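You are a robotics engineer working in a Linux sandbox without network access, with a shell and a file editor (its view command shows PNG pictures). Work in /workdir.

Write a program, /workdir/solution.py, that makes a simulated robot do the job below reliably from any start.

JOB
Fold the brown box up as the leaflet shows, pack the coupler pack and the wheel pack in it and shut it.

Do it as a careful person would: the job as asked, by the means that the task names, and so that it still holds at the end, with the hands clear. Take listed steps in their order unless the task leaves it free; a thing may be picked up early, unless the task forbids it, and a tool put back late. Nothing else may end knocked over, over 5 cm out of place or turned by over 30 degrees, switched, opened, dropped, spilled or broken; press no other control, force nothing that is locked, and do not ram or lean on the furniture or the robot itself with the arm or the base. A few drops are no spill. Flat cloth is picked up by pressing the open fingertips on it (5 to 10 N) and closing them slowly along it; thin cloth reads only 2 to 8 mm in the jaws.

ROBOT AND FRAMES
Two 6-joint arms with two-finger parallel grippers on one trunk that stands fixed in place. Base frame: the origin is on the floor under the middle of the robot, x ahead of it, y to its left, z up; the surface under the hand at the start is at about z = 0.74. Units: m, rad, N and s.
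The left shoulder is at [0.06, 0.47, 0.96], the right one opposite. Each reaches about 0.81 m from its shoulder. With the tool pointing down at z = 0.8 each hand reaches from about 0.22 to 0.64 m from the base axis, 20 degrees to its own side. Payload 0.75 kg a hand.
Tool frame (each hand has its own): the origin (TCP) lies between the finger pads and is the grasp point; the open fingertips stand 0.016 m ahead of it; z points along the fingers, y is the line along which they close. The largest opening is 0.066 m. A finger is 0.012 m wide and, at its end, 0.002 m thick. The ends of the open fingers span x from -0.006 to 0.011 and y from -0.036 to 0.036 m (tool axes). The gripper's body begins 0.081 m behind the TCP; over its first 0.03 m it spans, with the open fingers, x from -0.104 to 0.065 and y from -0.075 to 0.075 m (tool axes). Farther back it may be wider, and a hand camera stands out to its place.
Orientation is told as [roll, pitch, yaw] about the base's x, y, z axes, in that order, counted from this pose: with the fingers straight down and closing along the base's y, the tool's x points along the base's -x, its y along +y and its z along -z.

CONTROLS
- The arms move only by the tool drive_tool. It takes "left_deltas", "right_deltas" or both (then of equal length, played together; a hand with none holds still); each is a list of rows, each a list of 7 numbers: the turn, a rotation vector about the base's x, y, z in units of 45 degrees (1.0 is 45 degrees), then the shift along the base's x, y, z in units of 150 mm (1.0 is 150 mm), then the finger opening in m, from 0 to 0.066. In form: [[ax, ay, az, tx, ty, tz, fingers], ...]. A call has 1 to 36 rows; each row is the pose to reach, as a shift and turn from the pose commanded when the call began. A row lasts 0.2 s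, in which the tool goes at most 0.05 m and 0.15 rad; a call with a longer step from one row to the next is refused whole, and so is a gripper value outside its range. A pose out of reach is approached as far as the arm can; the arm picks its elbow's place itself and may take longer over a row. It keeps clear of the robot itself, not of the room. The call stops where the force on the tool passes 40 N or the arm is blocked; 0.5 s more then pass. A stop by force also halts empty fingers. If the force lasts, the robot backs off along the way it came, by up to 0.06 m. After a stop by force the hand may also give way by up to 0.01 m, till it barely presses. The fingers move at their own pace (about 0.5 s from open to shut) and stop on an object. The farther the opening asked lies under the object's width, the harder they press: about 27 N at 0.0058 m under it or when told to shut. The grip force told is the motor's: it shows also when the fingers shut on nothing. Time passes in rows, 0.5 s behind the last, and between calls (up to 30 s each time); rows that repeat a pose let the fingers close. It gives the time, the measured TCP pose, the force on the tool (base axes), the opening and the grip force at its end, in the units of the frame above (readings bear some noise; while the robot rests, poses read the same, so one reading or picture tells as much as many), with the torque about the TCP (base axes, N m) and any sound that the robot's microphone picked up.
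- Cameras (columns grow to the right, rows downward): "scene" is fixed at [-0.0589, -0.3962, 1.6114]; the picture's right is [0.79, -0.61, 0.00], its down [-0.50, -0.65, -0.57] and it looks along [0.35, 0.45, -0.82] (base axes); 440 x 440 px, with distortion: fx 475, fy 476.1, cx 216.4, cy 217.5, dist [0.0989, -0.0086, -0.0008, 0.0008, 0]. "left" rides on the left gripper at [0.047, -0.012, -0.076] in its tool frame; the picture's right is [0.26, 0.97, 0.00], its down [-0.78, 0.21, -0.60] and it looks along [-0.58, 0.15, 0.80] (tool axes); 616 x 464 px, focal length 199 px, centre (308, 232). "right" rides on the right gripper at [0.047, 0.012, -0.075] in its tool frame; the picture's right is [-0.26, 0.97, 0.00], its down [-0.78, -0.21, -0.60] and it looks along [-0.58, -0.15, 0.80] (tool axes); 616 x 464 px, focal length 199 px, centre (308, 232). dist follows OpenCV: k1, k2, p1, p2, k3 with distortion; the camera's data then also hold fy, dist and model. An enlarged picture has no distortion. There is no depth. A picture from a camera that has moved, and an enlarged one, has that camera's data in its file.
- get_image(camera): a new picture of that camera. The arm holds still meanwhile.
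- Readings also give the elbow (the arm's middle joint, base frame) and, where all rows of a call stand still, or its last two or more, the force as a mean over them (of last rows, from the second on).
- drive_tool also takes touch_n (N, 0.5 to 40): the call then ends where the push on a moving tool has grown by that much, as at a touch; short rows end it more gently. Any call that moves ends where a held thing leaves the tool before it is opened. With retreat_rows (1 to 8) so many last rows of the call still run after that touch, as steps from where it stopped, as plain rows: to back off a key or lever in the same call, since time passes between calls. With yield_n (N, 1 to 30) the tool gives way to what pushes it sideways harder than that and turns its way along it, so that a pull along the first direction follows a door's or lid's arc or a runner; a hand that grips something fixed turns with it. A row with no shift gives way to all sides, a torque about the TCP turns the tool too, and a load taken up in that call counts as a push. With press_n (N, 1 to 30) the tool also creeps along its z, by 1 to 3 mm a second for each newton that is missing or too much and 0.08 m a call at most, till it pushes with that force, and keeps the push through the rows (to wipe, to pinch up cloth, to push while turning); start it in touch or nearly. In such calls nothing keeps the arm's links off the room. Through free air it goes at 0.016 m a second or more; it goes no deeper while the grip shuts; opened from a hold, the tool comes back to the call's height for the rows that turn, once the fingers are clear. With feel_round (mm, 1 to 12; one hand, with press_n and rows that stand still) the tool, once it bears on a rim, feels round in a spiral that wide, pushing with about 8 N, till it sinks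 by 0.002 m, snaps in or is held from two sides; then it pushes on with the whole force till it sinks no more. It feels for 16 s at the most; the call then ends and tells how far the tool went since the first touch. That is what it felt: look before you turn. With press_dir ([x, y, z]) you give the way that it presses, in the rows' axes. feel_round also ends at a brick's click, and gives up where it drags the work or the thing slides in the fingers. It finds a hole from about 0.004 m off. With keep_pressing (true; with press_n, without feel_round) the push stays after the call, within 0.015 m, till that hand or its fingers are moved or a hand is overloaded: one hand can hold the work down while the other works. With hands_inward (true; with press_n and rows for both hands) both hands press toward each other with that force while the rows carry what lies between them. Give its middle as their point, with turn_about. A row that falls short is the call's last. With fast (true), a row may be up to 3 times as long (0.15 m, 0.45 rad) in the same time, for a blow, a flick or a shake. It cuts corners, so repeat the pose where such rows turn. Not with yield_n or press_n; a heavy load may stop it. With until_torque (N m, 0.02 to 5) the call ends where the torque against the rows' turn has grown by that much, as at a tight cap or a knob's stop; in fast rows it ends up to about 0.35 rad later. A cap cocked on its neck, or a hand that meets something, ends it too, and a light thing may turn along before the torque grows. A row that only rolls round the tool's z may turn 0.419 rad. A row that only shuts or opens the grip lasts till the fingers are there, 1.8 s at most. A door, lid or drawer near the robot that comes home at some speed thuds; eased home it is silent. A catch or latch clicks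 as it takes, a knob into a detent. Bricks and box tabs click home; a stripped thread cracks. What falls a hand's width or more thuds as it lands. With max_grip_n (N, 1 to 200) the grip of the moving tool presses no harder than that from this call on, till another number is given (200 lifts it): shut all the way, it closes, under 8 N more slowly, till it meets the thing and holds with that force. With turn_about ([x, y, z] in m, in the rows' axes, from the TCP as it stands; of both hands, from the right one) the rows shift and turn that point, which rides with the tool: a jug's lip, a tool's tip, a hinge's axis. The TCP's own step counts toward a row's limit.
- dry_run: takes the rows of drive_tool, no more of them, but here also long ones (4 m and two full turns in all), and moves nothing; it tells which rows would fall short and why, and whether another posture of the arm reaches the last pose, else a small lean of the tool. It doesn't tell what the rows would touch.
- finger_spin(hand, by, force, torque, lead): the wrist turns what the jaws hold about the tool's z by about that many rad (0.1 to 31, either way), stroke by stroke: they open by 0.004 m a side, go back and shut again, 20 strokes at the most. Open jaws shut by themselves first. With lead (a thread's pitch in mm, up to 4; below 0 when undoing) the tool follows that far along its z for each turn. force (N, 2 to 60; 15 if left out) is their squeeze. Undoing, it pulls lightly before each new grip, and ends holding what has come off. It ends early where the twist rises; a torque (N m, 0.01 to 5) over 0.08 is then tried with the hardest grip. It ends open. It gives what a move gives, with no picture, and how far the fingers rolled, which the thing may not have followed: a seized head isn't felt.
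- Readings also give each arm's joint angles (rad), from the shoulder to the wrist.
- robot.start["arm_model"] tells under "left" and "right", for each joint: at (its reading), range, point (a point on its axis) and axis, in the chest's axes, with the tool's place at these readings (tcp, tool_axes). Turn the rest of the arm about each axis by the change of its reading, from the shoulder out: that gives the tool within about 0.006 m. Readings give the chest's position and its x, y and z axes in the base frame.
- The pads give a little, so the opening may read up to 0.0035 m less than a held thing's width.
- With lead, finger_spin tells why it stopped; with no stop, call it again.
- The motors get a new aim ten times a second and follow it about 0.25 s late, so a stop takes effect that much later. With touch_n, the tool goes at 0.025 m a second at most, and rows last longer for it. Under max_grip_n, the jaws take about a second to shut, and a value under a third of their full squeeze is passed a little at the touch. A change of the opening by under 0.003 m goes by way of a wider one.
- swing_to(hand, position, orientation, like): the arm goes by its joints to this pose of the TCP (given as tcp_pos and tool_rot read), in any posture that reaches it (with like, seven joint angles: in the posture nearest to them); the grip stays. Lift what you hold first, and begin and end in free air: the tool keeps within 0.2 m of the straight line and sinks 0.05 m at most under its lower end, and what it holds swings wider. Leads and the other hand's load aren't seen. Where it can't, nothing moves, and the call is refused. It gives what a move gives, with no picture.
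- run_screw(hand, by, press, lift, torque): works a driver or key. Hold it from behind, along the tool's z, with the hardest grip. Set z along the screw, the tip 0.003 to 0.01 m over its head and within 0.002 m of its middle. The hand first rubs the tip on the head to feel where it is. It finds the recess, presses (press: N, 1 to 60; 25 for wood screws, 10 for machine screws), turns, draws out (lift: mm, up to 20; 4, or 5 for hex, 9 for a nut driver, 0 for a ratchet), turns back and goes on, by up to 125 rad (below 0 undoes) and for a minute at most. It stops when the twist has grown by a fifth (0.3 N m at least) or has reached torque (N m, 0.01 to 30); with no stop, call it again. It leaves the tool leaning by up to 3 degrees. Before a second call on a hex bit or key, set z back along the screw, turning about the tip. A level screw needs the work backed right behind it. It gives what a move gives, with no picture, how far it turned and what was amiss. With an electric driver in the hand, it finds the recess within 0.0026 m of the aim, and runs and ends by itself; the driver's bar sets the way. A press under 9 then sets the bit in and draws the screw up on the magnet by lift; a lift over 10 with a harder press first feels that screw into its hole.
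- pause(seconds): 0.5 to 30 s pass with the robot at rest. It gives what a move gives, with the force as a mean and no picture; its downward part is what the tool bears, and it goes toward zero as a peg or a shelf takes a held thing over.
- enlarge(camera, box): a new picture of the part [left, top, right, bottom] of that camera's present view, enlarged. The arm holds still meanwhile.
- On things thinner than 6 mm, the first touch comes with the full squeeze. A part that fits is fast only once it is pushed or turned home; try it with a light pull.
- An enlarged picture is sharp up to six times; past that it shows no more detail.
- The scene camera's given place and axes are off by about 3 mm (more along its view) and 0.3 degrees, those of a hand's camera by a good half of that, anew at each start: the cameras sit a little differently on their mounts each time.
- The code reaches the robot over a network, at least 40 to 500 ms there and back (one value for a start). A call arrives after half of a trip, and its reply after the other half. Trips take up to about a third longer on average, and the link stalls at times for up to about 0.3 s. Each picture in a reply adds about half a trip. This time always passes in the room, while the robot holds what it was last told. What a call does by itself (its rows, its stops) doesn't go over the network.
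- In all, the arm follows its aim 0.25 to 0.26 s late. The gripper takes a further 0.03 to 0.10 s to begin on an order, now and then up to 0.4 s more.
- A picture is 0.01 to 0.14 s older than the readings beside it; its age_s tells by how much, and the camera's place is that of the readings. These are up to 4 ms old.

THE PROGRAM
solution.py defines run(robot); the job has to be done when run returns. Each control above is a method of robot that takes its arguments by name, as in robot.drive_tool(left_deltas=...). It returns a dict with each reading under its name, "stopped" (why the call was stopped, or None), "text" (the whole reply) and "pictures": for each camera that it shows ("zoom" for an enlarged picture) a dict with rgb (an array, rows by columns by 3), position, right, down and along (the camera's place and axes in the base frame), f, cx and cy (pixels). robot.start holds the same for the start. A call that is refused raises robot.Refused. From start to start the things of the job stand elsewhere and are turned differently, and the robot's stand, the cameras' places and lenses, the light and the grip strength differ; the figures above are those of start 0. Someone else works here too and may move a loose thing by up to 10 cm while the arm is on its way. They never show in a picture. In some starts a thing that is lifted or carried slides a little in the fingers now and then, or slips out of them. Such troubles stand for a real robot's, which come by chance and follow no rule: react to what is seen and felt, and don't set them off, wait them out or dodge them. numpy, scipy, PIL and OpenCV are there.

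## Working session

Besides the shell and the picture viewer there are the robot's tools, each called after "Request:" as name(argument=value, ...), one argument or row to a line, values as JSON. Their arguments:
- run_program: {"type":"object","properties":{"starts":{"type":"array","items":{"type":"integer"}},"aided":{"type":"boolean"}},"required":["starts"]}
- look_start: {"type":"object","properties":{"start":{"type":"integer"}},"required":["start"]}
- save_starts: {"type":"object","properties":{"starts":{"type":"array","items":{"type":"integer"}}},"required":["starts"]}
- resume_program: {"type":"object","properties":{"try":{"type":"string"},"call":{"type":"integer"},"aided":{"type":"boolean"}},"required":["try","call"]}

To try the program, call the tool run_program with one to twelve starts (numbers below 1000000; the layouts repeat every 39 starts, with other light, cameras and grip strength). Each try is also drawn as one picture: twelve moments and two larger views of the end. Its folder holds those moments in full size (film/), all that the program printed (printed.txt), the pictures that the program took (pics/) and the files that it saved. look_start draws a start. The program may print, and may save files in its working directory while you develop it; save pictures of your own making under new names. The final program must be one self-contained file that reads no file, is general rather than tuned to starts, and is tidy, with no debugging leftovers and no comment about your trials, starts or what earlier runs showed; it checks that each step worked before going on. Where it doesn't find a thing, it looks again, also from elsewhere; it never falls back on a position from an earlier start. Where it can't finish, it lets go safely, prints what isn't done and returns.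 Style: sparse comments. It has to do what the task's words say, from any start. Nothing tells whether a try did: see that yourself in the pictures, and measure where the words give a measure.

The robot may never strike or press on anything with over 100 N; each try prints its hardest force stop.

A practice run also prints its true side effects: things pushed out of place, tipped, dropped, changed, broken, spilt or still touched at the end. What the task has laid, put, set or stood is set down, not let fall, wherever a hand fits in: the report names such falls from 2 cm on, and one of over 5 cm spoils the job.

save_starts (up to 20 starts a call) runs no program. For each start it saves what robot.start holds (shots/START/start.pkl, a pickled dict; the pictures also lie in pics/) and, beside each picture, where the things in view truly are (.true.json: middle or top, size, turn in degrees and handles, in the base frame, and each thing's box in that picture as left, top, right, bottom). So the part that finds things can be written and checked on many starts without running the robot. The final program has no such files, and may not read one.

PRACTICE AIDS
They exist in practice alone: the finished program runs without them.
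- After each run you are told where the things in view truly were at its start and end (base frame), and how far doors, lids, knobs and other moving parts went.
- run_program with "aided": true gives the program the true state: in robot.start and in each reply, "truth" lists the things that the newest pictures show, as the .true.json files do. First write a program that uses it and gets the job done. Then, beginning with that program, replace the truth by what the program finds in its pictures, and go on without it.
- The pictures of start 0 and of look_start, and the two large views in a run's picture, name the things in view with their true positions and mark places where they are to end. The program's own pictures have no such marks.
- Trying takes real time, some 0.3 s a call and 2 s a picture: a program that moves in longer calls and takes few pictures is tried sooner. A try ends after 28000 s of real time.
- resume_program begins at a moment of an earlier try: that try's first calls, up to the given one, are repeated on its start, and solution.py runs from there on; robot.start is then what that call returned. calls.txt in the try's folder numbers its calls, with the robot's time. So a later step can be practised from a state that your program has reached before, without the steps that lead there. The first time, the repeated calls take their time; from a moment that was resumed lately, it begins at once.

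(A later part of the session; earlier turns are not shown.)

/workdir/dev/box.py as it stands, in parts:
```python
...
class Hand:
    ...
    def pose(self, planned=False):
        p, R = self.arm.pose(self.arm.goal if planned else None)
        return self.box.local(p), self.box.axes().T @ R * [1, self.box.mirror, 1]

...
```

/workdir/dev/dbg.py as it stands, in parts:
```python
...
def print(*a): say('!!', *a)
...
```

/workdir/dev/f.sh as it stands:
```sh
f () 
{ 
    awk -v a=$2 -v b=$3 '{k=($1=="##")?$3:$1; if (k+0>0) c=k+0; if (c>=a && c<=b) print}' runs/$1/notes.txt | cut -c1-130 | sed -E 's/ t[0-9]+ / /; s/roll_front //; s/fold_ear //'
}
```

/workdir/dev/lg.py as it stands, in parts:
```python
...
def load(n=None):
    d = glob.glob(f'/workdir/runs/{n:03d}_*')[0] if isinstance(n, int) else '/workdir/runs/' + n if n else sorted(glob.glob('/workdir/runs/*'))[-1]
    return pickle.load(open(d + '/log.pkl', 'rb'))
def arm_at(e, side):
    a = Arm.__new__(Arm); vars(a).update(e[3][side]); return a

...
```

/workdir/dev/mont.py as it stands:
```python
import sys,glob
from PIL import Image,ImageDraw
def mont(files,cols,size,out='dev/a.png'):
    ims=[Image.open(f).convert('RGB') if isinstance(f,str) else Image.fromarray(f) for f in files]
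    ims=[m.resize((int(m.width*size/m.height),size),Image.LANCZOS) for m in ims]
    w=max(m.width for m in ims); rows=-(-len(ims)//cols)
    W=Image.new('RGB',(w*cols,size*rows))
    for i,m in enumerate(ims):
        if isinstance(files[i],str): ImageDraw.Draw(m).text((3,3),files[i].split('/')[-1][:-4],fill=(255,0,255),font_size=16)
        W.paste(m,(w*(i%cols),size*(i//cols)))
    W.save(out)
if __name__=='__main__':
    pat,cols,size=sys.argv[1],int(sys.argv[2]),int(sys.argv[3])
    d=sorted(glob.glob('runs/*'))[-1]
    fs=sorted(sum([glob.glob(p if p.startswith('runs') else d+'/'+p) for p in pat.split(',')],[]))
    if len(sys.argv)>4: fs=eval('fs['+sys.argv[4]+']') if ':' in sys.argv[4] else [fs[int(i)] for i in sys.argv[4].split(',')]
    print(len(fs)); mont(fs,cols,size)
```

```bash
cd /workdir/dev && cat > t6.py <<'E'
from lg import *
np.set_printoptions(precision=2)
for run, ks, s in (('053_start22', (87, 88), 'left'), ('053_start57', (99, 100), 'right'), ('053_start15', (99, 100, 120, 121, 128, 129), 'right'), ('053_start0', (103, 104), 'right'), ('053_start7', (111, 112), 'right')):
    L = load(run); print(run)
    for k in ks:
        e = L[k - 1]; a = arm_at(e, s)
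        print(k, len(e[1].get('left_deltas', [])), 'q', a.q, 'p', a.pose()[0] * 1000, 'x', a.pose()[1][:, 0], np.round(a.felt), e[2].get(s + '_torque'))
print(load('053_start57')[99][2]['text'][:420])
E
python3 t6.py; . ./f.sh; cd ..; f 053_start57 92 105;  f 053_start15 119 131
```

```text
053_start22
87 6 q [-1.06  0.49  1.84 -0.01  0.82 -2.88] p [258.84 100.73 772.78] x [ 0.23 -0.97  0.01] [ 4.  5. 16.] [0.26, -0.08, 0.25]
88 33 q [-1.    0.69  1.48 -0.02  1.03 -0.34] p [310.35  64.93 770.55] x [-0.78  0.62  0.02] [ 3. -5.  5.] [0.06, -0.03, 0.36]
053_start57
99 6 q [ 1.09  0.48  1.84 -0.04  0.85  2.82] p [ 257.75 -100.88  776.38] x [0.24 0.97 0.  ] [  4. -10.  14.] [-0.22, -0.19, -0.37]
100 32 q [ 1.02  0.67  1.5  -0.04  1.04  0.57] p [310.52 -67.7  774.44] x [-0.93 -0.36  0.01] [3. 4. 3.] [-0.03, 0.12, -0.35]
053_start15
99 6 q [1.09 0.47 1.88 0.02 0.79 3.  ] p [ 244.06 -100.41  773.45] x [0.24 0.97 0.01] [ 4. -7. 16.] [-0.25, -0.16, -0.33]
100 32 q [1.02 0.65 1.54 0.03 0.99 0.6 ] p [297.38 -67.02 770.81] x [-0.87 -0.49  0.02] [3. 4. 3.] [-0.04, 0.12, -0.32]
120 15 q [ 0.75  0.18  1.47  0.2   1.34 -0.76] p [ 360.62 -135.56 1004.81] x [ 0.   -0.98 -0.22] [ 1.  0. -3.] [-0.02, -0.06, -0.04]
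121 32 q [1.01 0.47 1.81 0.03 0.82 2.27] p [283.02 -98.14 788.19] x [-0.39  0.92  0.02] [-1. -3.  0.] [0.18, -0.11, 0.04]
128 14 q [ 1.03  0.52  1.78  0.03  0.83 -1.2 ] p [280.06 -97.98 772.86] x [ 0.68 -0.73  0.  ] [5. 3. 8.] [-0.48, 0.26, 0.02]
129 18 q [ 1.08  0.62  1.58  0.03  0.92 -2.84] p [279.24 -46.03 772.42] x [0.64 0.76 0.02] [-2. -8.  9.] [0.12, 0.01, 0.08]
053_start0
103 6 q [1.07 0.47 1.88 0.02 0.73 2.97] p [ 259.53 -103.69  770.95] x [0.23 0.97 0.01] [ 3. -7. 14.] [-0.21, -0.26, -0.25]
104 33 q [1.06 0.67 1.5  0.04 0.92 0.26] p [295.48 -44.27 770.64] x [-0.63 -0.77 -0.01] [ -4. -12.   7.] [0.37, 0.0, 0.03]
053_start7
111 6 q [ 1.11  0.49  1.84 -0.11  0.81  2.93] p [ 261.06 -101.92  772.1 ] x [0.24 0.97 0.  ] [ 5. -6. 14.] [-0.2, -0.27, -0.34]
112 33 q [ 1.08  0.69  1.46 -0.08  0.99  0.19] p [300.31 -43.24 772.61] x [-0.64 -0.77 -0.02] [ -2. -10.   8.] [-0.09, 0.15, 0.06]
clock: 286.0
left_tcp_pos: [0.3764, 0.1847, 0.7638]
left_tool_rot: [-0.053, -0.544, -1.569]
left_wrist_force: [-0.5, 2.2, 6.6]
left_torque: [0.21, -0.15, 0.06]
left_width: 0.0658
left_grasp_force: 0.0
left_joint angles: [0.508, 0.552, 0.0, 2.005, 1.009, 0.599, -1.934]
left_elbow: [0.2411, 0.3689, 1.184]
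right_tcp_pos: [0.3119, -0.077, 0.7909]
right_tool_rot: [-0.067, 0.037, 0.468]
right_wrist_force: [2.7, 3.6, 3.3]
r
## look 92 at 368 -9 -2.6 err 7.1 2.5 0.2 q0.86/2
93 act l: e 0,-0,1 F -8,4,30 w65.5/0 r: e -3,-1,-1 F 2,2,-4 w65.8/0
94 r: e 3,-1,9 F 9,7,2 w2.1/31
95 r: e 4,2,10 F -13,-16,8 w1.9/31
  96 pic r 364 -13 -2.5 fs=91 ns=93 ffe=145
99 r: e 10,-3,10 F 4,-10,14 w3.4/31
100 r: e 20,-23,8 F 3,4,3 w6.3/32 !! stopped in row 29 (right hand): the force on the tool passed its limit at 40 N 
!! While trying to turn the ears in: a hand was stopped on its way.
101 let_go l: e 4,-2,7 F 7,-3,-5 w65.8/0 r: e -0,0,0 F -2,-4,-2 w1.9/31
102 let_go l: e -1,1,6 F -1,1,-2 w65.8/0 r: e 3,5,12 F 0,-0,-4 w19.9/0
## look 105 at 350 13 19.0 err 7.4 2.9 0.2 q0.83/2 ffe=111(85) nfe=-0(94)
## look 119 at 357 -11 -2.6 err 1.4 0.8 0.0 q0.86/2 nfe=25(55)
120 act l: e 1,0,0 F -7,3,27 w65.0/0 r: e 1,-0,5 F 1,0,-3 w65.8/0
121 r: e 12,5,22 F -1,-3,0 w0.0/0 !! stopped in row 31 (right hand): the force on the tool passed its limit at 40 N 
!! While trying to turn the ears in: a hand was stopped on its way.
122 let_go l: e 5,-2,7 F 6,-4,-4 w65.5/0 r: e 0,1,0 F 3,4,-1 w0.0/0
123 let_go l: e 1,-0,7 F 2,-1,-2 w65.5/0 r: e 3,5,9 F -0,-0,-5 w17.9/0
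## look 126 at 353 -13 -3.2 err 1.6 1.3 -0.1 q0.89/2 ffe=101(84) nfe=46
127 act l: e 1,1,0 F -4,3,29 w65.0/0 r: e 1,-0,3 F 3,4,-3 w65.5/0
128 r: e 4,0,7 F 5,3,8 w2.2/27
129 r: e 5,2,6 F -2,-8,9 w2.2/27
  130 pic r 352 -15 -3.3 fs=92 nfe=144
```

```bash
cd /workdir; ls dev; wc -l dev/*.py; cat dev/job.py
```

```text
a.png
arm.py
b.png
bak1
box.py
build.py
cal.pkl
cal.py
cal2.py
cal3.py
dbg.py
ed.py
eye.py
f.sh
fing.py
geo.py
job.py
kin.py
leaf.pkl
lg.py
lib0.py
main.py
main0.py
mock.py
mockall.sh
mont.py
n.sh
old
ov.py
ov0.png
ov12.png
ov24.png
ov36.png
s.py
t1.py
t2.py
t3.py
t4.py
t5.py
t6.py
t7.py
top.py
v.sh
w.sh
x0.py
  233 dev/arm.py
  152 dev/box.py
   12 dev/build.py
   63 dev/cal.py
   32 dev/cal2.py
   35 dev/cal3.py
  114 dev/dbg.py
   11 dev/ed.py
  304 dev/eye.py
   21 dev/fing.py
   30 dev/geo.py
  559 dev/job.py
   46 dev/kin.py
   38 dev/lg.py
   82 dev/lib0.py
    3 dev/main.py
    3 dev/main0.py
   74 dev/mock.py
   17 dev/mont.py
   14 dev/ov.py
   18 dev/s.py
   32 dev/t1.py
   23 dev/t2.py
   14 dev/t3.py
   12 dev/t4.py
    8 dev/t5.py
    8 dev/t6.py
   21 dev/t7.py
   25 dev/top.py
   31 dev/x0.py
 2035 total


SURVEY = [((0, -180, 260), 90, 12, 0), ((0, -140, 230), 0, 0, 0), ((-20, -120, 190), 165, 0, 0),
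          ((-60, -160, 150), 120, -15, 0), ((50, -120, 110), 55, 20, 0), ((-30, -130, 110), 90, 35, -90)]
GLANCES = ((0, 0), (-25, 20), (15, -25), (-20, -25))
PACKS = ('wheel pack', 'coupler pack')


def tipped(R, out, angle):
    """Tool axes turned the way a panel that points along `out` turns as it folds."""
    return turn(np.cross(out, Z), rad(angle)) @ R


def polar(out, angle, r):
    return r * (out * np.cos(rad(angle)) + Z * np.sin(rad(angle)))


def ear(s, e):
    return FLANK[s] + (' front ear' if e < 0 else ' back ear')


def on_strip(front, over, r=47.1):
    """A point of the inner wall, from the foot of the front wall."""
    return polar(-Y, front, 51) + polar(-Y, front + over / 2, 6.7) + polar(-Y, front + over, r)


def between(points, step):
    points = np.array(points, float)
    return np.vstack([np.linspace(a, b, int(np.max(abs(b - a)) / step) + 2)[1:] for a, b in zip(points, points[1:])])


class Job:
    def __init__(self, robot):
        self.rig = Rig(robot)
        self.take_sides(Box(0.36, 0, 0, 1))
        self.views, self.spots, self.edge, self.leaflet = [], {}, None, None

    def take_sides(self, box):
        self.box, self.angle = box, box.angle
        self.hands = self.rear, self.fore = [Hand(arm, box) for arm in self.rig.arms[::box.mirror]]

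    def go(self):
        if not self.rig.go():
            raise Trouble('a hand was stopped on its way')

    def picture(self, arm=None):
        self.go()
        camera = arm.side if arm else 'scene'
        return View(self.rig.call('get_image', camera=camera)['pictures'][camera], arm)

    def view_from(self, poses):
        """A picture of each hand from each of these poses, which the left hand takes in mirror image."""
        views, middle = [], np.clip(self.box.world(55 * Y)[1], -0.06, 0.06)
        for p, *how in poses:
            for arm in self.rig.arms:
                Hand(arm, Box(0.36, middle, 0, -SIGN[arm.side])).over(p, aim(*how), 66, z=max(self.box.top() + 30, 85))
            self.go()
            for arm in self.rig.arms:
                arm.trim()
                views.append(self.picture(arm))
        return views

    def stand_aside(self, arm):
        Hand(arm, Box(0.33, 0, 0, -SIGN[arm.side])).over((0, -400, 260), aim(70, 0), 66, z=200)

    def overview(self):
        for arm in self.rig.arms:
            self.stand_aside(arm)
        return self.picture()

    def survey(self):
        """Find the blank, and use its outline to calibrate both arms."""
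        scene = View(self.rig.robot.start['pictures']['scene'])
        for _ in range(3):
            self.take_sides(find_blank(scene))
            self.views = self.view_from(SURVEY[::-1])
            for arm in self.rig.arms:
                arm.mount = measure_mount([view for view in self.views if view.arm is arm])
            fit(self.views, self.box, reaches=(90, 40, 20, 14, 9, 6, 4, 3, 3, 3), arms=self.rig.arms)
            if min(agreement([view], self.box) for view in self.views) > 0.4:
                self.edge, self.leaflet = find_edge(self.views), find_leaflet(self.views)
                self.spots = {name: find_pack(self.views, name) for name in PACKS}
                return
            for arm in self.rig.arms:
                arm.model = NOMINAL
            scene = self.overview()
        raise Trouble('the blank was not found')

    def look(self, *names):
        """Measure where the box is and how far the named creases are bent."""
        self.views = []
        for pose in SURVEY[:3]:
            self.views += self.view_from([pose])
            for view in self.views:
                view.skip_floor(self.edge + 0.01)
            if track(self.views, self.box, names):
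                return
        raise Trouble('the box was lost from sight')

    def let_go(self):
        """Break off whatever the hands were doing: set a held pack down, open, and back away."""
        for hand in self.hands:
            hand.arm.forget()
        for hand in self.hands:
            if hand.arm.grip == 0 and hand.arm.width > 0.04:
                with suppress(Trouble):
                    hand.line([*hand.pose()[0][:2], 7], step=8)
                self.rig.go()
            hand.hold(2).hold(3, grip=hand.arm.width / MM + 18)
            with suppress(Trouble):
                hand.back(70)
            self.rig.go()
            hand.arm.trim()

    def achieve(self, what, done, act, names=(), tries=4):
        for attempt in range(tries):
            if done():
                return
            try:
                act(attempt)
                self.go()
            except Trouble as trouble:
                print(f'While trying to {what}: {trouble}.')
                self.let_go()
            self.look(*names)
        if not done():
            raise Trouble(f'could not {what}')

    def place_for(self, s):
        """Where the box should lie for work on its far side (1), its near side (-1) or the rest (0)."""
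        m = self.box.mirror
        at_front, at_floor, at_lid = np.interp(m * np.array([-0.12, 0, 0.2]), self.leaflet[:, 1], self.leaflet[:, 0])
        if s > 0:
            return np.array([min(0.372, at_front - 0.19, at_floor - 0.19), -0.01 * m, 0])
        if s < 0:
            x = max(0.404, self.edge + 0.172)
            return np.array([x, -0.01 * m, m * np.clip((x + 0.14 - at_lid) / 0.19, 0, 0.2)])
        return np.array([np.clip(min(at_floor, at_lid) - 0.18, 0.356, 0.368), -0.01 * m, -0.05 * m])

    def lies_at(self, place, within):
        return norm((self.box.place - place) * [1, 1, 0.12]) < within * MM

    def drag(self, place, holds):
        old = self.box.place
        for t in np.linspace(0, 1, int(norm((place - old) * [1, 1, 0.2]) / 0.008) + 2):
            self.box.place = old + (place - old) * t
            for hand, p, R in holds:
                hand.line(p, R)

    def slide(self, place):
        """Press on both ends of the blank and slide it over the table."""
        def act(_):
            holds = []
            for hand, v, heading in ((self.fore, -100, 90), (self.rear, 180, -90)):
                u = np.clip((0.36 - self.box.world(v * Y)[0]) / MM, -45, 45)
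                holds.append((hand, (u, v, 5), aim(heading, 20)))
                hand.press(*holds[-1][1:], force=8)
            self.go()
            self.drag(place + np.clip(place - self.box.place, -0.004, 0.004), holds)
        self.achieve('slide the blank into reach', lambda: self.lies_at(place, 12), act, tries=6)

    def raise_side(self, s, push):
        """Press one fingertip on a side's free edge, carry it up and bend the side well past upright."""
        out, hand, name = s * X, self.fore, FLANK[s] + ' side'
        angle, R = max(self.angle[name], 0), tipped(aim(90, 12 + 10 * s), out, -7)
        centre = np.array([s * SIDE_U, -20, 0]) - polar(out, -7, 33)
        under = np.clip(50 * np.sin(rad(angle)), 0, 11)

        def tip(a):
            return centre + (polar(out, a, 50.2) - np.interp(a, [50, 85], [under, 11]) * Z if a < 90 else polar(out, a, 39))
        self.rear.press((-s * 45, 35, 7), aim(-90, 30, 180), 20, grip=53 + 13 * s)
        self.go()
        start = tip(angle) + 8 * out
        hand.over(start, R, 66).line(start + 14 * Z).line(start + 2 * Z, step=4)
        if under < 10:
            hand.hold(1, force=-3 * Z)
            self.go()
            centre += hand.landed() * Z + 2 * Z
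            hand.line(tip(angle), step=3, force=-2 * out - 2 * Z).hold(2, force=-5 * out - 2 * Z).hold(2, force=-push * out - 8 * Z)
            self.go()
            centre += hand.landed()
            for angle in np.linspace(angle, 30, 10)[1:]:
                hand.line(tip(angle), force=-push * out)
            self.peek(hand)
            if hand.error() @ out < -8:
                return
        for a in np.linspace(angle, 152, 15)[1:]:
            hand.line(tip(a), force=polar(out, a + 90, 1 + a / 45) - np.interp(a, [30, 80], [push * (under < 10), 0]) * out)
        hand.hold(1, force=polar(out, 235, 9))
        self.peek(hand)
        self.rig.call('pause', seconds=10)
        hand.line(tip(110), force=(0, 0, 0)).line(tip(70)).rise()
        self.angle.update({name: 90, ear(s, -1): -22, ear(s, 1): -22})

    def fold_side(self, s):
        def act(attempt):
            self.slide(self.place_for(s))
            self.raise_side(s, (6.5, 6.5, 8, 5)[attempt % 4])
        name = FLANK[s] + ' side'
        self.achieve('fold up the ' + name, lambda: self.angle[name] > 80, act, [name, ear(s, -1), ear(s, 1)], tries=10)

    def take(self, name, p, R, thickness=(1, 5)):
        self.fore.over(p, R, 36).line(p)
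        self.go()
        self.fore.hold(3, grip=0)
        self.pinched(self.fore, name, *thickness)

    def centre(self):
        """Take the box by its near side and bring it to the middle."""
        def act(_):
            p, R = (-SIDE_U, -10, 14), aim(90, 3)
            self.stand_aside(self.rear.arm)
            self.take('near side', p, R)
            self.drag(self.place_for(0), [(self.fore, p, R)])
            self.go()
            self.fore.hold(2, grip=30).rise()
        self.achieve('bring the box into reach', lambda: self.lies_at(self.place_for(0), 15), act)

    def fold_ear(self, s, e):
        hand, name = self.fore if e < 0 else self.rear, ear(s, e)
        hinge = np.array([s * SIDE_U, e * EAR_V, 26])

        def arc(start, end, n):
            return [(hinge + turn(Z, rad(a * s * e)) @ Y * 34 * e, aim(heading + max(a, -10) * s * e, 0)) for a in np.linspace(start, end, n)]
        for heading in (-90 * e, 90 * e):
            path = arc(self.angle[name], 147 + 4 * e, 18)
            if hand.follows(path):
                break
        p, R = path[0]
        lean = 40 * np.cos(rad(self.angle[FLANK[s] + ' side'])) * s * X
        hand.over(p + lean, R, 44).line(p + lean).line(p, grip=0).hold(2)
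        self.pinched(hand, name, 1, 5)
        hand.trace(path)
        self.peek(hand)
        self.rig.call('pause', seconds=6)
        self.pinched(hand, name, 1, 5)
        hand.trace(arc(147 + 4 * e, 88, 7)).hold(2, grip=30).rise()
        self.angle[name] = 87

    def pinched(self, hand, name, thinnest, thickest):
        self.go()
        if not thinnest < hand.arm.width / MM < thickest:
            raise Trouble(f'the {name} is not between the fingers')

    def fold_ears(self, e):
        def act(_):
            self.centre()
            other = self.rear if e < 0 else self.fore
            other.press((0, 190, 5) if e < 0 else (0, -150, 5), aim(90 * e, 30), grip=66)
            self.go()
            for s in FLANK:
                if self.angle[ear(s, e)] < 70:
                    self.fold_ear(s, e)
        names = [ear(s, e) for s in FLANK]
        self.achieve('turn the ears in', lambda: all(self.angle[name] >= 70 for name in names), act, names + ['far side', 'near side'])

    def rock(self):
        """Hold the box by an ear and tip it over its front crease, so that the front wall stays a little raised."""
        hinge, p, R = FRONT_V * Y, np.array([64, -EAR_V - 2, 16]), aim(90, 0, -90)
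        self.stand_aside(self.rear.arm)
        self.take('ear', p, R)
        path = [(hinge + tipped(p - hinge, Y, a), tipped(R, Y, a)) for a in np.linspace(0, 46, 10)]
        self.fore.trace(path).hold(5)
        self.peek(self.fore)
        self.fore.trace(path[::-1])
        self.go()
        self.fore.hold(2, grip=30).rise()
        self.angle['front'] = 15

    def roll_front(self):
        """Raise the front wall with one finger, roll the inner wall over the ears and squeeze it in."""
        hand = self.fore
        now = np.array([self.angle['front'], self.angle['top'] + self.angle['inner']])

        def at(tip, lean, width=66):
            return FRONT_V * Y + tip + polar(-Y, -lean, width / 2), aim(90, lean, -90)

        def behind(front, over):
            if now[1] > 70:
                return at(polar(-Y, front - 2, 51) + polar(Y, min(30, 90 - front) - 90, 11), 30, -66)
            tip = on_strip(front, over, 36) - np.interp(front + over, [30, 90], [13, 0]) * Z
            return at(np.maximum(tip, [0, -200, 4]), np.interp(front + over, [50, 130], [0, 22]))
        self.rear.press((0, 38, 7), aim(-90, 32, 180), grip=20)
        self.go()
        p, R = behind(*now)
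        hand.over(p - 32 * Y, R, 66, z=110).line(p - 32 * Y)
        for front, over in between([now, np.maximum(now, (50, 15)), np.maximum(now, (80, 50)), (92, 75), (92, 92)], 6):
            hand.line(*behind(front, over), force=polar(-Y, max(front + over * (now[1] <= 70) + 70, 170), 2.5))
        self.peek(hand)
        for w, z, lean, width, push in ((39, 64, 30, 48, 0), (42, 48, 15, 48, 3), (39, 36, 5, 41, 6), (30, 17, 3, 31, 9))[int(now[1] <= 70):]:
            hand.line(*at(w * Y + z * Z, lean, width), step=4, grip=width, force=-push * Z)
            self.peek(hand)
        for _ in range(3):
            high = hand.pose()[0][2] - 11
            if high > 1.5:
                hand.shift(-high * Z)
                self.peek(hand)
        hand.shift(-11 * Y, grip=0, force=(0, 0, 0)).hold(2)
        self.peek(hand)
        for _ in range(5):
            if hand.arm.width > 9.3 * MM:
                hand.hold(2, grip=hand.arm.width / MM + 3.5).hold(3, grip=0)
                self.peek(hand)
        self.pinched(hand, 'front wall', 6, 14)
        hand.hold(2, grip=4).shift(-4 * Z, step=2, force=-14 * Z)
        self.peek(hand)
        hand.line(hand.pose()[0], force=(0, 0, 0)).hold(2).hold(2, grip=26).rise(70)
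        self.peek(hand)
        self.angle.update(front=90, top=80, inner=100)

    def seat_tabs(self):
        """Press on the ridge of the double wall until both tabs have clicked."""
        for u in (0, 45, -45):
            if self.rig.clicks < 2:
                self.fore.press((u, FRONT_V + 6, 58), aim(90, 0), 20, grip=40)
                self.peek(self.fore)

    def fold_front(self):
        def rolled():
            return self.angle['front'] > 75 and self.angle['top'] + self.angle['inner'] > 140

        def act(_):
            if rolled():
                return self.seat_tabs()
            self.centre()
            if on_strip(self.angle['front'], self.angle['top'] + self.angle['inner'])[2] < 14:
                return self.rock()
            self.roll_front()
        self.achieve('lock the front wall', lambda: rolled() and self.rig.clicks >= 2, act, ['front', 'top', 'inner'], tries=8)

    def hold_front(self):
        p, R = (0, FRONT_V + 3.3, 16), aim(90, 0, -90)
        self.take('front wall', p, R, (6, 12))
        if not self.lies_at(self.place_for(0), 10):
            self.drag(self.place_for(0), [(self.fore, p, R)])
        self.fore.hold(1, force=-8 * Z)
        self.rig.sync()

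    def let_go_front(self):
        self.rig.sync()
        self.fore.hold(2, force=(0, 0, 0))
        self.go()
        self.fore.hold(2, grip=26).rise()

    def raise_back(self):
        """Tip the box so that the lid comes off the table, take the lid and stand it upright."""
        fore, rear, hinge, held = self.fore, self.rear, FRONT_V * Y, self.fore.pose(True)

        def rocked(p, R, by):
            return hinge + tipped(p - hinge, Y, by), tipped(R, Y, by)

        def lid(back, by=0):
            p, R = self.box.clasp('lid', (0, 225), -90, 90, {'back': back, 'lid': 0})
            return rocked(p, tipped(R, Y, max(30 - back - by, 0)), by)
        start = self.angle['back']
        tilt = max(20 - start, 0)
        fore.trace((rocked(*held, a) for a in np.linspace(0, tilt, 6)), force=(0, 0, 0))
        p, R = lid(start, tilt)
        rear.over(p - 95 * R[:, 2], R, 66, z=130)
        self.rig.sync()
        rear.line(p)
        self.go()
        rear.hold(3, grip=0)
        self.pinched(rear, 'lid', 1, 20)
        for t in np.linspace(0, 1, 6):
            self.rig.sync()
            fore.line(*rocked(*held, tilt - tilt * t))
            rear.line(*lid(start + (35 - start) * t, tilt - tilt * t))
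        fore.hold(1, force=-8 * Z)
        rear.trace(lid(a) for a in np.linspace(35, 92, 10)).hold(20)
        self.peek(rear)
        rear.trace(lid(a) for a in np.linspace(92, 43, 8)).hold(2, grip=50).back(95)
        self.angle['back'] = 40

    def fold_wing(self, s):
        hand, name = self.rear, FLANK[s] + ' wing'

        def at(a):
            return self.box.clasp(name, (s * 126, 209), -90 - s * np.interp(a, [60, 145], [0, 28]), -90 * s, {name: a})
        start = max(self.angle[name], 20)
        p, R = at(self.angle[name])[0], at(start)[1]
        hand.over(p - 100 * R[:, 2], R, 50).line(p)
        self.go()
        hand.hold(2, grip=0).trace(at(a) for a in np.linspace(start, 160, 15))
        self.peek(hand)
        self.pinched(hand, name, 1, 6)
        self.rig.call('pause', seconds=6)
        hand.trace(at(a) for a in np.linspace(160, 98, 7)).hold(2, grip=30).back(100)
        self.angle[name] = 90

    def fold_flap(self):
        def at(back, flap):
            return self.box.clasp('flap', (0, 270), -90, 90, {'back': back, 'flap': flap})
        hand, now = self.rear, (self.angle['back'], self.angle['flap'])
        p, R = at(*now)
        hand.over(p - 50 * R[:, 2], R, 50).line(p)
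        self.go()
        hand.hold(2, grip=0).trace(at(*a) for a in between([now, (20, 120)], 8))
        self.peek(hand)
        self.pinched(hand, 'flap', 1, 6)
        self.rig.call('pause', seconds=3)
        hand.trace(at(*a) for a in between([(20, 120), (now[0] - 3, 68)], 8)).hold(2, grip=40).back(50)
        self.angle['flap'] = 66

    def fold_lid(self):
        def holding(work, *args):
            def act(_):
                self.hold_front()
                work(*args)
                self.let_go_front()
            return act
        angle, names = self.angle, ['back', 'lid', 'flap', 'far wing', 'near wing']
        self.achieve('raise the back wall', lambda: angle['back'] > 25, holding(self.raise_back), names)
        self.achieve('fold the far wing', lambda: angle['far wing'] > 80, holding(self.fold_wing, 1), names)
        self.achieve('fold the near wing', lambda: angle['near wing'] > 80, holding(self.fold_wing, -1), names)
        self.achieve('fold the flap', lambda: angle['flap'] > 45, holding(self.fold_flap), names)

    def shut_lid(self):
        """Carry the lid over with one finger while the other backs the box; the front hand tucks the flap in."""
        fore, rear, angle = self.fore, self.rear, self.angle

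        def behind(along, back, lid):
            R, t = self.box.frames({'back': back, 'lid': lid})['lid']
            p = R @ [0, LID_V + along, 0] + t
            lean = min(deg(np.arccos(np.clip((BACK_V + 2 - p[1]) / 66, 0, 1))), 48)
            return p - polar(-Y, lean, 34), aim(-90, lean, 90)

        def before(lid, flap):
            R, t = self.box.frames({'back': 90, 'lid': lid, 'flap': flap})['flap']
            return R @ [0, FLAP_V + 22, -3] + t
        fore.press((0, FRONT_V + 3, 58), aim(90, 40), 12, grip=66)
        start = 112, angle['back'] - 10, angle['lid']
        p, R = behind(*start)
        rear.over(p + 50 * Y, R, 66, z=170).line(p + 50 * Y).line(p)
        self.go()
        rear.trace(behind(*a) for a in between([start, (112, 62, 10), (56, 75, 10), (56, 91, 35), (56, 91, 52)], 8))
        self.go()
        fore.hold(1, force=(0, 0, 0)).shift((0, -5, 6)).line((0, -105, 72)).line(before(62, 60) - 25 * Y)
        self.rig.sync()
        rear.line(*behind(56, 91, 62), step=4)
        self.peek(fore)
        for flap in np.linspace(60, 112, 6):
            fore.line(before(62, flap), force=(flap - 60) / 12 * Y)
        self.peek(fore)
        for lid in np.linspace(62, 76, 7):
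            fore.line(before(lid, 112))
            rear.line(*behind(56, 91, lid))
        self.peek(fore)
        fore.shift((0, -25, 10), force=(0, 0, 0))
        for lid in np.linspace(76, 90, 7):
            rear.line(*behind(56, 91, lid), force=-6 * Z)
        self.peek(fore)
        fore.press((0, -45, 58), aim(90, 35), 15, grip=66)
        self.peek(fore)
        self.rig.call('pause', seconds=10)
        angle.update(back=89, lid=91, flap=88)

    def shut(self):
        def act(_):
            self.fold_lid()
            self.shut_lid()
        self.achieve('shut the lid', lambda: self.angle['back'] + self.angle['lid'] > 174, act, ['back', 'lid', 'flap', 'far wing', 'near wing'])

    def hover(self, hand, spot, axis, z):
        """A pose over a pack with the jaws across it, leaning along it if the arm cannot reach otherwise."""
        p, axis = self.box.local(spot), axis @ self.box.axes()
        for lean in (0, 15, -15, 30, -30):
            ways = [aim(deg(np.arctan2(axis[1], axis[0])) + half, lean) for half in (0, 180)]
            ways = [R for R in ways if hand.follows([(p + z * Z, R), (p, R)])]
            if ways:
                return p, max(ways, key=lambda R: -R[0, 0]), lean
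        raise Trouble('a pack is out of reach')

    def locate(self, name):
        """Find a pack and measure it from above; tells the hand that is over it, its middle and its long axis."""
        height = max(self.box.top() + 25, 110)
        for glance in GLANCES * 2:
            if self.spots[name] is None:
                self.spots[name] = find_pack(self.view_from(SURVEY[:3]) + [self.overview()], name)
                continue
            hand, other = sorted(self.hands, key=lambda one: norm(shoulder(one.arm.side) - self.spots[name]))
            self.stand_aside(other.arm)
            p, R, _ = self.hover(hand, self.spots[name] + np.r_[glance, 0] * MM, X, height)
            hand.over(p, R, 66, z=height)
            view = self.picture(hand.arm)
            hand.arm.trim()
            self.spots[name] = find_pack([view], name, self.spots[name], 0.16)
            found = self.spots[name] is not None and measure_pack(view, name, self.spots[name])
            if found:
                return hand, *found
        raise Trouble(f'the {name} was not found')

    def carry(self, name, hand, spot, axis, to):
        tall = self.box.top() + 25
        height = tall if max(self.box.local(spot)[1], to[1]) > BACK_V else min(tall, 75)
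        p, R, lean = self.hover(hand, spot, axis, max(height, 85))
        ways = sorted((aim(90, lean), aim(-90, lean)), key=lambda way: norm(log(way @ R.T)))
        paths = [[(p + height * Z, R), (0.15 * p + 0.85 * to + height * Z, way), (to + min(height, 75) * Z, way), (to + 18 * Z, way)] for way in ways]
        if not any(map(hand.follows, paths)):
            raise Trouble(f'the {name} cannot be brought to its place')
        hand.over(p, R, 66, z=max(height, 85)).line(p + 30 * Z).line(p + 3 * Z, step=8)
        self.peek(hand)
        hand.hold(3, grip=0)
        self.pinched(hand, name, 43, 53)
        hand.trace(next(filter(hand.follows, paths)))
        self.pinched(hand, name, 43, 53)
        hand.line(to + 3 * Z, step=4).hold(1, force=-3 * Z)
        self.peek(hand)
        hand.hold(2, grip=58, force=(0, 0, 0)).rise()
        self.spots[name] = self.box.world(to * [1, 1, 0])

    def make_room(self, name):
        """Move a pack aside if it lies where the blank or the hands have to go."""
        def aside():
            return self.spots[name] is not None and not -0.27 < self.spots[name][1] * m < 0.33

        def act(_):
            hand, spot, axis = self.locate(name)
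            self.spots[name] = spot
            if not aside():
                to = max(spot[0], self.edge + 0.06), m * (0.345 if spot[1] * m > 0 else -0.29), TABLE
                self.carry(name, hand, spot, axis, self.box.local(to))
        m = self.box.mirror
        self.achieve(f'move the {name} aside', aside, act)

    def pack(self, name, other):
        def inside(which):
            return find_pack(self.views, which, self.box.place, 0.06)

        def act(_):
            taken = inside(other)
            hand, spot, axis = self.locate(name)
            far = hand is self.fore if taken is None else self.box.local(taken)[0] < 0
            self.carry(name, hand, spot, axis, np.array([35 if far else -35, 6, 3]))
            self.stand_aside(hand.arm)
        self.achieve(f'pack the {name}', lambda: inside(name) is not None, act, ['back', 'lid', 'flap'], tries=5)

    def work(self):
        self.survey()
        for name in PACKS:
            self.make_room(name)
        for s in (1, -1):
            self.fold_side(s)
        for e in (-1, 1):
            self.fold_ears(e)
        self.fold_front()
        self.fold_lid()
        self.pack(*PACKS[::self.box.mirror])
        self.pack(*PACKS[::-self.box.mirror])
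        self.shut()


def run(robot):
    job = Job(robot)
    try:
        job.work()
    except (Trouble, robot.Refused) as trouble:
        job.let_go()
        print(f'The box is not packed and shut: {trouble}.')
```

```bash
cd /workdir; cat dev/arm.py dev/box.py
```

```text
import re
from contextlib import suppress

import cv2
import numpy as np
from scipy.spatial.transform import Rotation

SIDES = ('left', 'right')
SIGN = {'left': 1.0, 'right': -1.0}
X, Y, Z = np.eye(3)
DOWN = np.diag([-1.0, 1.0, -1.0])
MM = 1e-3
OPEN = 0.066
rad, deg, norm = np.radians, np.degrees, np.linalg.norm

AXES = (Z, Y, Y, Z, Y, Z)
LINKS = np.array([[0, 0, 0], [0.0595, 0, 0.3], [0, 0, 0.2], [0, 0, 0.1], [0, 0, 0.1048], [0, 0, 0.095]])
UPPER, FORE, HAND, KINK = np.hypot(0.0595, 0.3), 0.3, 0.1998, np.arctan2(0.0595, 0.3)
LOW = np.array([-3.0, -1.75, 0.52, -3.0, -1.78, -3.0])
HIGH = np.array([3.0, 1.2, 2.95, 3.0, 2.15, 3.0])
TIP = np.array([0.004, 0, 0.016])
SAG = np.array([0, 3.95, 2.5, 5.0, 10.0, 0]) * 1e-3
STICK = np.array([3.0, 7.0, 4.0, 4.5, 4.5, 3.0]) * 1e-3
STICK_LOAD = np.array([0, 1.9, 1.6, 0, 3.5, 0]) * 1e-3
SOFT = np.array([6.0, 3.8, 4.4, 25.0, 25.0, 25.0]) * 1e-3

OFFSET, FLEX, SHIFT, SQUINT = slice(0, 6), slice(6, 12), slice(12, 15), slice(15, 18)
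NOMINAL = np.eye(18)[8] * 0.004
SPREAD = np.array([15, 10, 15, 50, 35, 50, 1, 1, 2, 4, 3, 1, 5, 5, 2, 3, 3, 3]) * 1e-3


class Trouble(Exception):
    pass


def turn(axis, a):
    x, y, z = axis
    K = np.array([[0, -z, y], [z, 0, -x], [-y, x, 0]])
    return np.eye(3) + np.sin(a) * K + (1 - np.cos(a)) * K @ K


def exp(v):
    a = norm(v)
    return turn(np.asarray(v) / a, a) if a > 1e-12 else np.eye(3)


def log(R):
    return Rotation.from_matrix(R).as_rotvec()


def wrap(a):
    return (a + np.pi) % (2 * np.pi) - np.pi


def aim(heading, lean, roll=0.0):
    """Tool axes for fingers leaning from straight down toward a heading; degrees."""
    return turn(Z, rad(heading)) @ turn(Y, rad(-lean)) @ turn(Z, rad(roll)) @ DOWN


def shoulder(side):
    return np.array([0.06, 0.47 * SIGN[side], 0.96])


def chain(side, q):
    p, R, points, axes = shoulder(side), np.eye(3), [], []
    for axis, a, link in zip(AXES, q, LINKS):
        points.append(p)
        axes.append(R @ axis)
        R = R @ turn(axis, a)
        p = p + R @ link
    return p, R, np.array(points), np.array(axes)


def gravity(side, q):
    _, R, P, A = chain(side, q)
    mass = np.array([0, 0.8, 0.32, 0.41, 0.12, 0.65])
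    at = np.array([P[0], (P[1] + 2 * P[2]) / 3, (P[2] + P[3]) / 2, (P[3] + P[4]) / 2, (P[4] + P[5]) / 2, P[5] - 0.01 * R[:, 0]])
    lever = np.cumsum((mass[:, None] * at)[::-1], 0)[::-1] - np.cumsum(mass[::-1])[::-1, None] * P
    return 9.81 * (A[:, 1] * lever[:, 0] - A[:, 0] * lever[:, 1])


def postures(side, p, R):
    w = p - HAND * R[:, 2] - shoulder(side)
    c = (w @ w - UPPER ** 2 - FORE ** 2) / (2 * UPPER * FORE)
    if abs(c) > 1:
        return []
    bend = np.arccos(c)
    waist = np.arctan2(w[1], w[0])
    lift = np.arctan2(np.hypot(w[0], w[1]), w[2]) - np.arctan2(FORE * np.sin(bend), UPPER + FORE * c)
    M = (turn(Z, waist) @ turn(Y, lift + bend)).T @ R
    a, b, c = np.arctan2(M[1, 2], M[0, 2]), np.arccos(np.clip(M[2, 2], -1, 1)), np.arctan2(M[2, 1], -M[2, 0])
    both = [np.array([waist, lift - KINK, bend + KINK, *w]) for w in ((a, b, c), (wrap(a + np.pi), -b, wrap(c + np.pi)))]
    return [q for q in both if np.all(q > LOW) and np.all(q < HIGH)]


class Arm:
    """One arm: its calibration, what it was last told, and the rows queued for it."""

    def __init__(self, side, reply):
        self.side = side
        self.model, self.mount = NOMINAL, np.zeros(3)
        self.read(reply)
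        self.sent = chain(side, self.q - SAG * gravity(side, self.q))[:2]
        self.told, self.way = (self.q, float(np.clip(self.width, 0, OPEN))), np.zeros(6)
        self.forget()

    def forget(self):
        self.goal, self.grip = self.told
        self.rows, self.force = [], np.zeros(3)

    def read(self, reply):
        m = -SIGN[self.side]
        self.q = np.delete(reply[self.side + '_joint angles'], 2) * [m, 1, 1, m, 1, m]
        self.width = reply[self.side + '_width']
        self.felt = np.array(reply[self.side + '_wrist_force'])

    def unread(self, q):
        return self.model[OFFSET] + self.model[FLEX] * gravity(self.side, q)

    def pose(self, q=None):
        """True place of the point between the fingertips, and the tool's axes."""
        q = self.q if q is None else q
        p, R = chain(self.side, q + self.unread(q))[:2]
        return p + self.model[SHIFT] + R @ TIP, R

    def trim(self):
        """After a free move: what is left over shows how far the command is from where it was thought."""
        (p, R), (p0, R0) = chain(self.side, self.q)[:2], chain(self.side, self.goal)[:2]
        share = 0.5 if norm(p - p0) < 0.008 else 1.0
        self.sent = self.sent[0] + share * (p - p0), exp(share * log(R @ R0.T)) @ self.sent[1]

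    def options(self, p, R):
        return [q - self.unread(q) for q in postures(self.side, p - R @ TIP - self.model[SHIFT], R)]

    def solve(self, p, R, bend=0):
        found = [q for q in self.options(p, R) if q[4] * bend >= 0]
        if not found:
            raise Trouble(f'the {self.side} hand cannot reach {np.round(p, 3)}')
        return min(found, key=lambda q: norm(q - self.goal))

    def add(self, q):
        self.rows.append((q, self.grip, self.force))
        self.goal = q

    def hold(self, n=1, grip=None, force=None):
        self.grip = self.grip if grip is None else grip
        self.force = self.force if force is None else np.array(force, float)
        for _ in range(n):
            self.add(self.goal)
        return self

    def line(self, p, R, step):
        p0, R0 = self.pose(self.goal)
        spin = np.zeros(3) if R is None else log(R @ R0.T)
        n = int(max(norm(p - p0) / step, norm(spin) / 0.12)) + 1
        for t in np.arange(1, n + 1) / n:
            self.add(self.solve(p0 + (p - p0) * t, exp(spin * t) @ R0))
        return self

    def swing(self, p, R):
        q0, q1 = self.goal, self.solve(p, R, 1)
        n = int(np.max(abs(q1 - q0) / [0.07, 0.07, 0.09, 0.2, 0.12, 0.25])) + 1
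        for t in np.arange(1, n + 1) / n:
            self.add(q0 + (q1 - q0) * t)
        return self

    def orders(self):
        """Poses to command for the queued rows, led by the joints' sag and friction."""
        out, last = [], self.told[0]
        for q, grip, force in self.rows:
            self.way = np.clip(self.way + (q - last) / 0.002, -1, 1)
            last = q
            g = gravity(self.side, q)
            p, R, P, A = chain(self.side, q)
            push = SOFT * (np.cross(A, p + R @ TIP - P) @ force)
            out.append((*chain(self.side, q - SAG * g + self.way * (STICK + STICK_LOAD * abs(g)) + push)[:2], grip))
        self.rows = []
        return out


def in_short_steps(last, rows):
    out = []
    for row in rows:
        moves = [(new[0] - old[0], log(new[1] @ old[1].T)) for new, old in zip(row, last)]
        n = int(max(max(norm(d) / 0.049, norm(w) / 0.148) for d, w in moves)) + 1
        for t in np.arange(1, n + 1) / n:
            out.append([(old[0] + d * t, exp(w * t) @ old[1], new[2]) for (d, w), old, new in zip(moves, last, row)])
        last = row
    return out


class Rig:
    def __init__(self, robot):
        self.robot = robot
        self.arms = [Arm(s, robot.start) for s in SIDES]
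        self.clicks = 0

    def call(self, name, **args):
        reply = getattr(self.robot, name)(**args)
        self.clicks += reply['text'].count('click')
        if 'left_tcp_pos' in reply:
            for arm in self.arms:
                arm.read(reply)
        return reply

    def sync(self):
        n = max(len(arm.rows) for arm in self.arms)
        for arm in self.arms:
            arm.hold(n - len(arm.rows))

    def go(self):
        """Play the queued rows of both arms; False if the robot stopped them. Card that leaves the jaws is no reason to stop."""
        self.sync()
        rows, slips = list(zip(*[arm.orders() for arm in self.arms])), 0
        while rows:
            rows, args = in_short_steps([arm.sent for arm in self.arms], rows), {}
            for arm, part in zip(self.arms, zip(*rows[:36])):
                p0, R0 = arm.sent
                args[arm.side + '_deltas'] = [np.r_[log(R @ R0.T) / rad(45), (p - p0) / 0.15, grip].tolist() for p, R, grip in part]
                arm.sent, arm.told = part[-1][:2], (arm.goal, part[-1][2])
            reply, played = self.call('drive_tool', **args), 36
            if reply['stopped'] or 'out of reach' in reply['text']:
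                for arm in self.arms:
                    arm.sent = chain(arm.side, arm.q)[:2]
                slip, slips = re.search(r'row (\d+).*left the tool', reply['text']), slips + 1
                if not slip or slips > 5:
                    for arm in self.arms:
                        arm.told = arm.q, arm.told[1]
                        arm.forget()
                    return False
                played = int(slip[1]) - 1
            rows = rows[played:]
        return True


TABLE = 0.74
SIDE_U, EAR_V, FRONT_V, BACK_V, LID_V, WING_U, FLAP_V = 96.6, 65.7, -69.2, 69.1, 120.1, 92.0, 248.1


def both_halves(half):
    return half + [(-u, v) for u, v in half[::-1]]


def cut_blank():
    """name: (parent, point on the crease, outward direction, outline); mm, v toward the lid."""
    panels = {
        'floor': (None, (0, 0), (1, 0), both_halves([(SIDE_U, FRONT_V), (SIDE_U, BACK_V)])),
        'front': ('floor', (0, FRONT_V), (0, -1), both_halves([(97.5, -120.2), (97.5, FRONT_V)])),
        'top': ('front', (0, -120.2), (0, -1), both_halves([(93.2, -126.9), (93.5, -120.2)])),
        'inner': ('top', (0, -126.9), (0, -1),
                  both_halves([(37, -174), (37, -177), (70, -177), (70, -174), (91, -174), (93.2, -126.9)])),
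        'back': ('floor', (0, BACK_V), (0, 1), both_halves([(96.3, BACK_V), (96.3, LID_V)])),
        'lid': ('back', (0, LID_V), (0, 1), both_halves([(WING_U, LID_V), (WING_U, FLAP_V)])),
        'flap': ('lid', (0, FLAP_V), (0, 1), both_halves([(86.5, FLAP_V), (75, 290)])),
    }
    for s, name in ((1, 'far'), (-1, 'near')):
        def flip(points, e=1):
            return [(s * u, e * v) for u, v in points][::s * e]
        panels[name + ' side'] = ('floor', (s * SIDE_U, 0), (s, 0),
                                  flip([(SIDE_U, -EAR_V), (146.8, -EAR_V), (146.8, EAR_V), (SIDE_U, EAR_V)]))
        for e, end in ((-1, ' front ear'), (1, ' back ear')):
            panels[name + end] = (name + ' side', (0, e * EAR_V), (0, e),
                                  flip([(99.5, EAR_V), (145, EAR_V), (145, 104), (135.5, 124), (99.5, 124)], e))
        panels[name + ' wing'] = ('lid', (s * WING_U, 0), (s, 0),
                                  flip([(WING_U, 127), (104, 131), (118, 144), (134.5, 173), (134.5, 224), (WING_U, 241)]))
    return panels


PANELS = cut_blank()
CORNERS = [np.array([(*p, z) for p in panel[3] for z in (0, 3)]) * MM for panel in PANELS.values()]
FLANK = {1: 'far', -1: 'near'}


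class Box:
    """Where the box lies and how far each crease is bent. Its u axis always points away from the robot."""

    def __init__(self, x, y, yaw, mirror):
        self.place, self.mirror = np.array([x, y, yaw], float), mirror
        self.angle = dict.fromkeys(PANELS, 0.0)

    def axes(self):
        return turn(Z, self.place[2]) * [1, self.mirror, 1]

    def world(self, p):
        return np.asarray(p) * MM @ self.axes().T + [*self.place[:2], TABLE]

    def local(self, p):
        return (np.asarray(p) - [*self.place[:2], TABLE]) @ self.axes() / MM

    def tool(self, R):
        return self.axes() @ R * [1, self.mirror, 1]

    def frames(self, bent=()):
        out, angle = {None: (np.eye(3), np.zeros(3))}, {**self.angle, **dict(bent)}
        for name, (parent, at, way, _) in PANELS.items():
            R0, t0 = out[parent]
            R, at = turn((way[1], -way[0], 0), rad(angle[name])), np.array([*at, 1.5])
            out[name] = R0 @ R, t0 + R0 @ (at - R @ at)
        return out

    def placed(self):
        R, t = zip(*list(self.frames().values())[1:])
        return self.axes() @ R, self.world(t)

    def slabs(self):
        return [corners @ R.T + t for corners, R, t in zip(CORNERS, *self.placed())]

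    def moved(self, place, bent=()):
        box = Box(*place, self.mirror)
        box.angle = {**self.angle, **dict(bent)}
        return box

    def top(self):
        return (max(slab[:, 2].max() for slab in self.slabs()) - TABLE) / MM

    def clasp(self, name, spot, heading, roll, bent=()):
        """The pose of a hand that has a panel between its jaws; spot and heading as on the flat blank."""
        R, t = self.frames(bent)[name]
        return R @ [*spot, 1.5] + t, R @ aim(heading, 90, roll)


class Hand:
    """An arm steered in the box's frame, in mm."""

    def __init__(self, arm, box):
        self.arm, self.box = arm, box

    def pose(self, planned=False):
        p, R = self.arm.pose(self.arm.goal if planned else None)
        return self.box.local(p), self.box.axes().T @ R * [1, self.box.mirror, 1]

    def error(self):
        return self.pose()[0] - self.pose(True)[0]

    def follows(self, path):
        """Whether the arm can pass through these poses without changing posture."""
        try:
            q = np.array([self.arm.solve(self.box.world(p), self.box.tool(R), 1) for p, R in path])
        except Trouble:
            return False
        return np.all(abs(np.diff(q, axis=0)) < 3) and np.all(abs(q[:, 5]) < 2.85)

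    def hold(self, n=1, grip=None, force=None):
        self.arm.hold(n, grip if grip is None else min(grip * MM, OPEN), force if force is None else self.box.axes() @ force)
        return self

    def line(self, p, R=None, step=20, grip=None, force=None):
        self.hold(0, grip, force)
        self.arm.line(self.box.world(p), R if R is None else self.box.tool(R), step * MM)
        return self

    def shift(self, by, **how):
        return self.line(self.pose(True)[0] + by, **how)

    def trace(self, path, **how):
        for p, R in path:
            self.line(p, R, **how)
        return self

    def back(self, by):
        return self.shift(-by * self.pose(True)[1][:, 2])

    def rise(self, z=85):
        p = self.hold(0, force=(0, 0, 0)).pose(True)[0]
        with suppress(Trouble):
            if p[2] < z - 3:
                self.line([p[0], p[1], z])
        return self

    def over(self, p, R, grip=None, z=85):
        """Travel above the work to a point over p."""
        self.rise(z).hold(0, grip)
        self.arm.swing(self.box.world([p[0], p[1], max(z, p[2])]), self.box.tool(R))
        return self

    def press(self, p, R, force=18, grip=0):
        p = np.array(p, float)
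        return self.over(p, R, grip).line(p + 10 * Z).line(p, step=4).hold(1, force=-force * Z)

    def landed(self):
        """Take the place at which the fingers came to rest as the planned one; tells the difference."""
        by = self.error()
        self.arm.goal = self.arm.solve(self.arm.pose()[0], self.arm.pose(self.arm.goal)[1])
        self.arm.told = self.arm.goal, self.arm.grip
        return by
```

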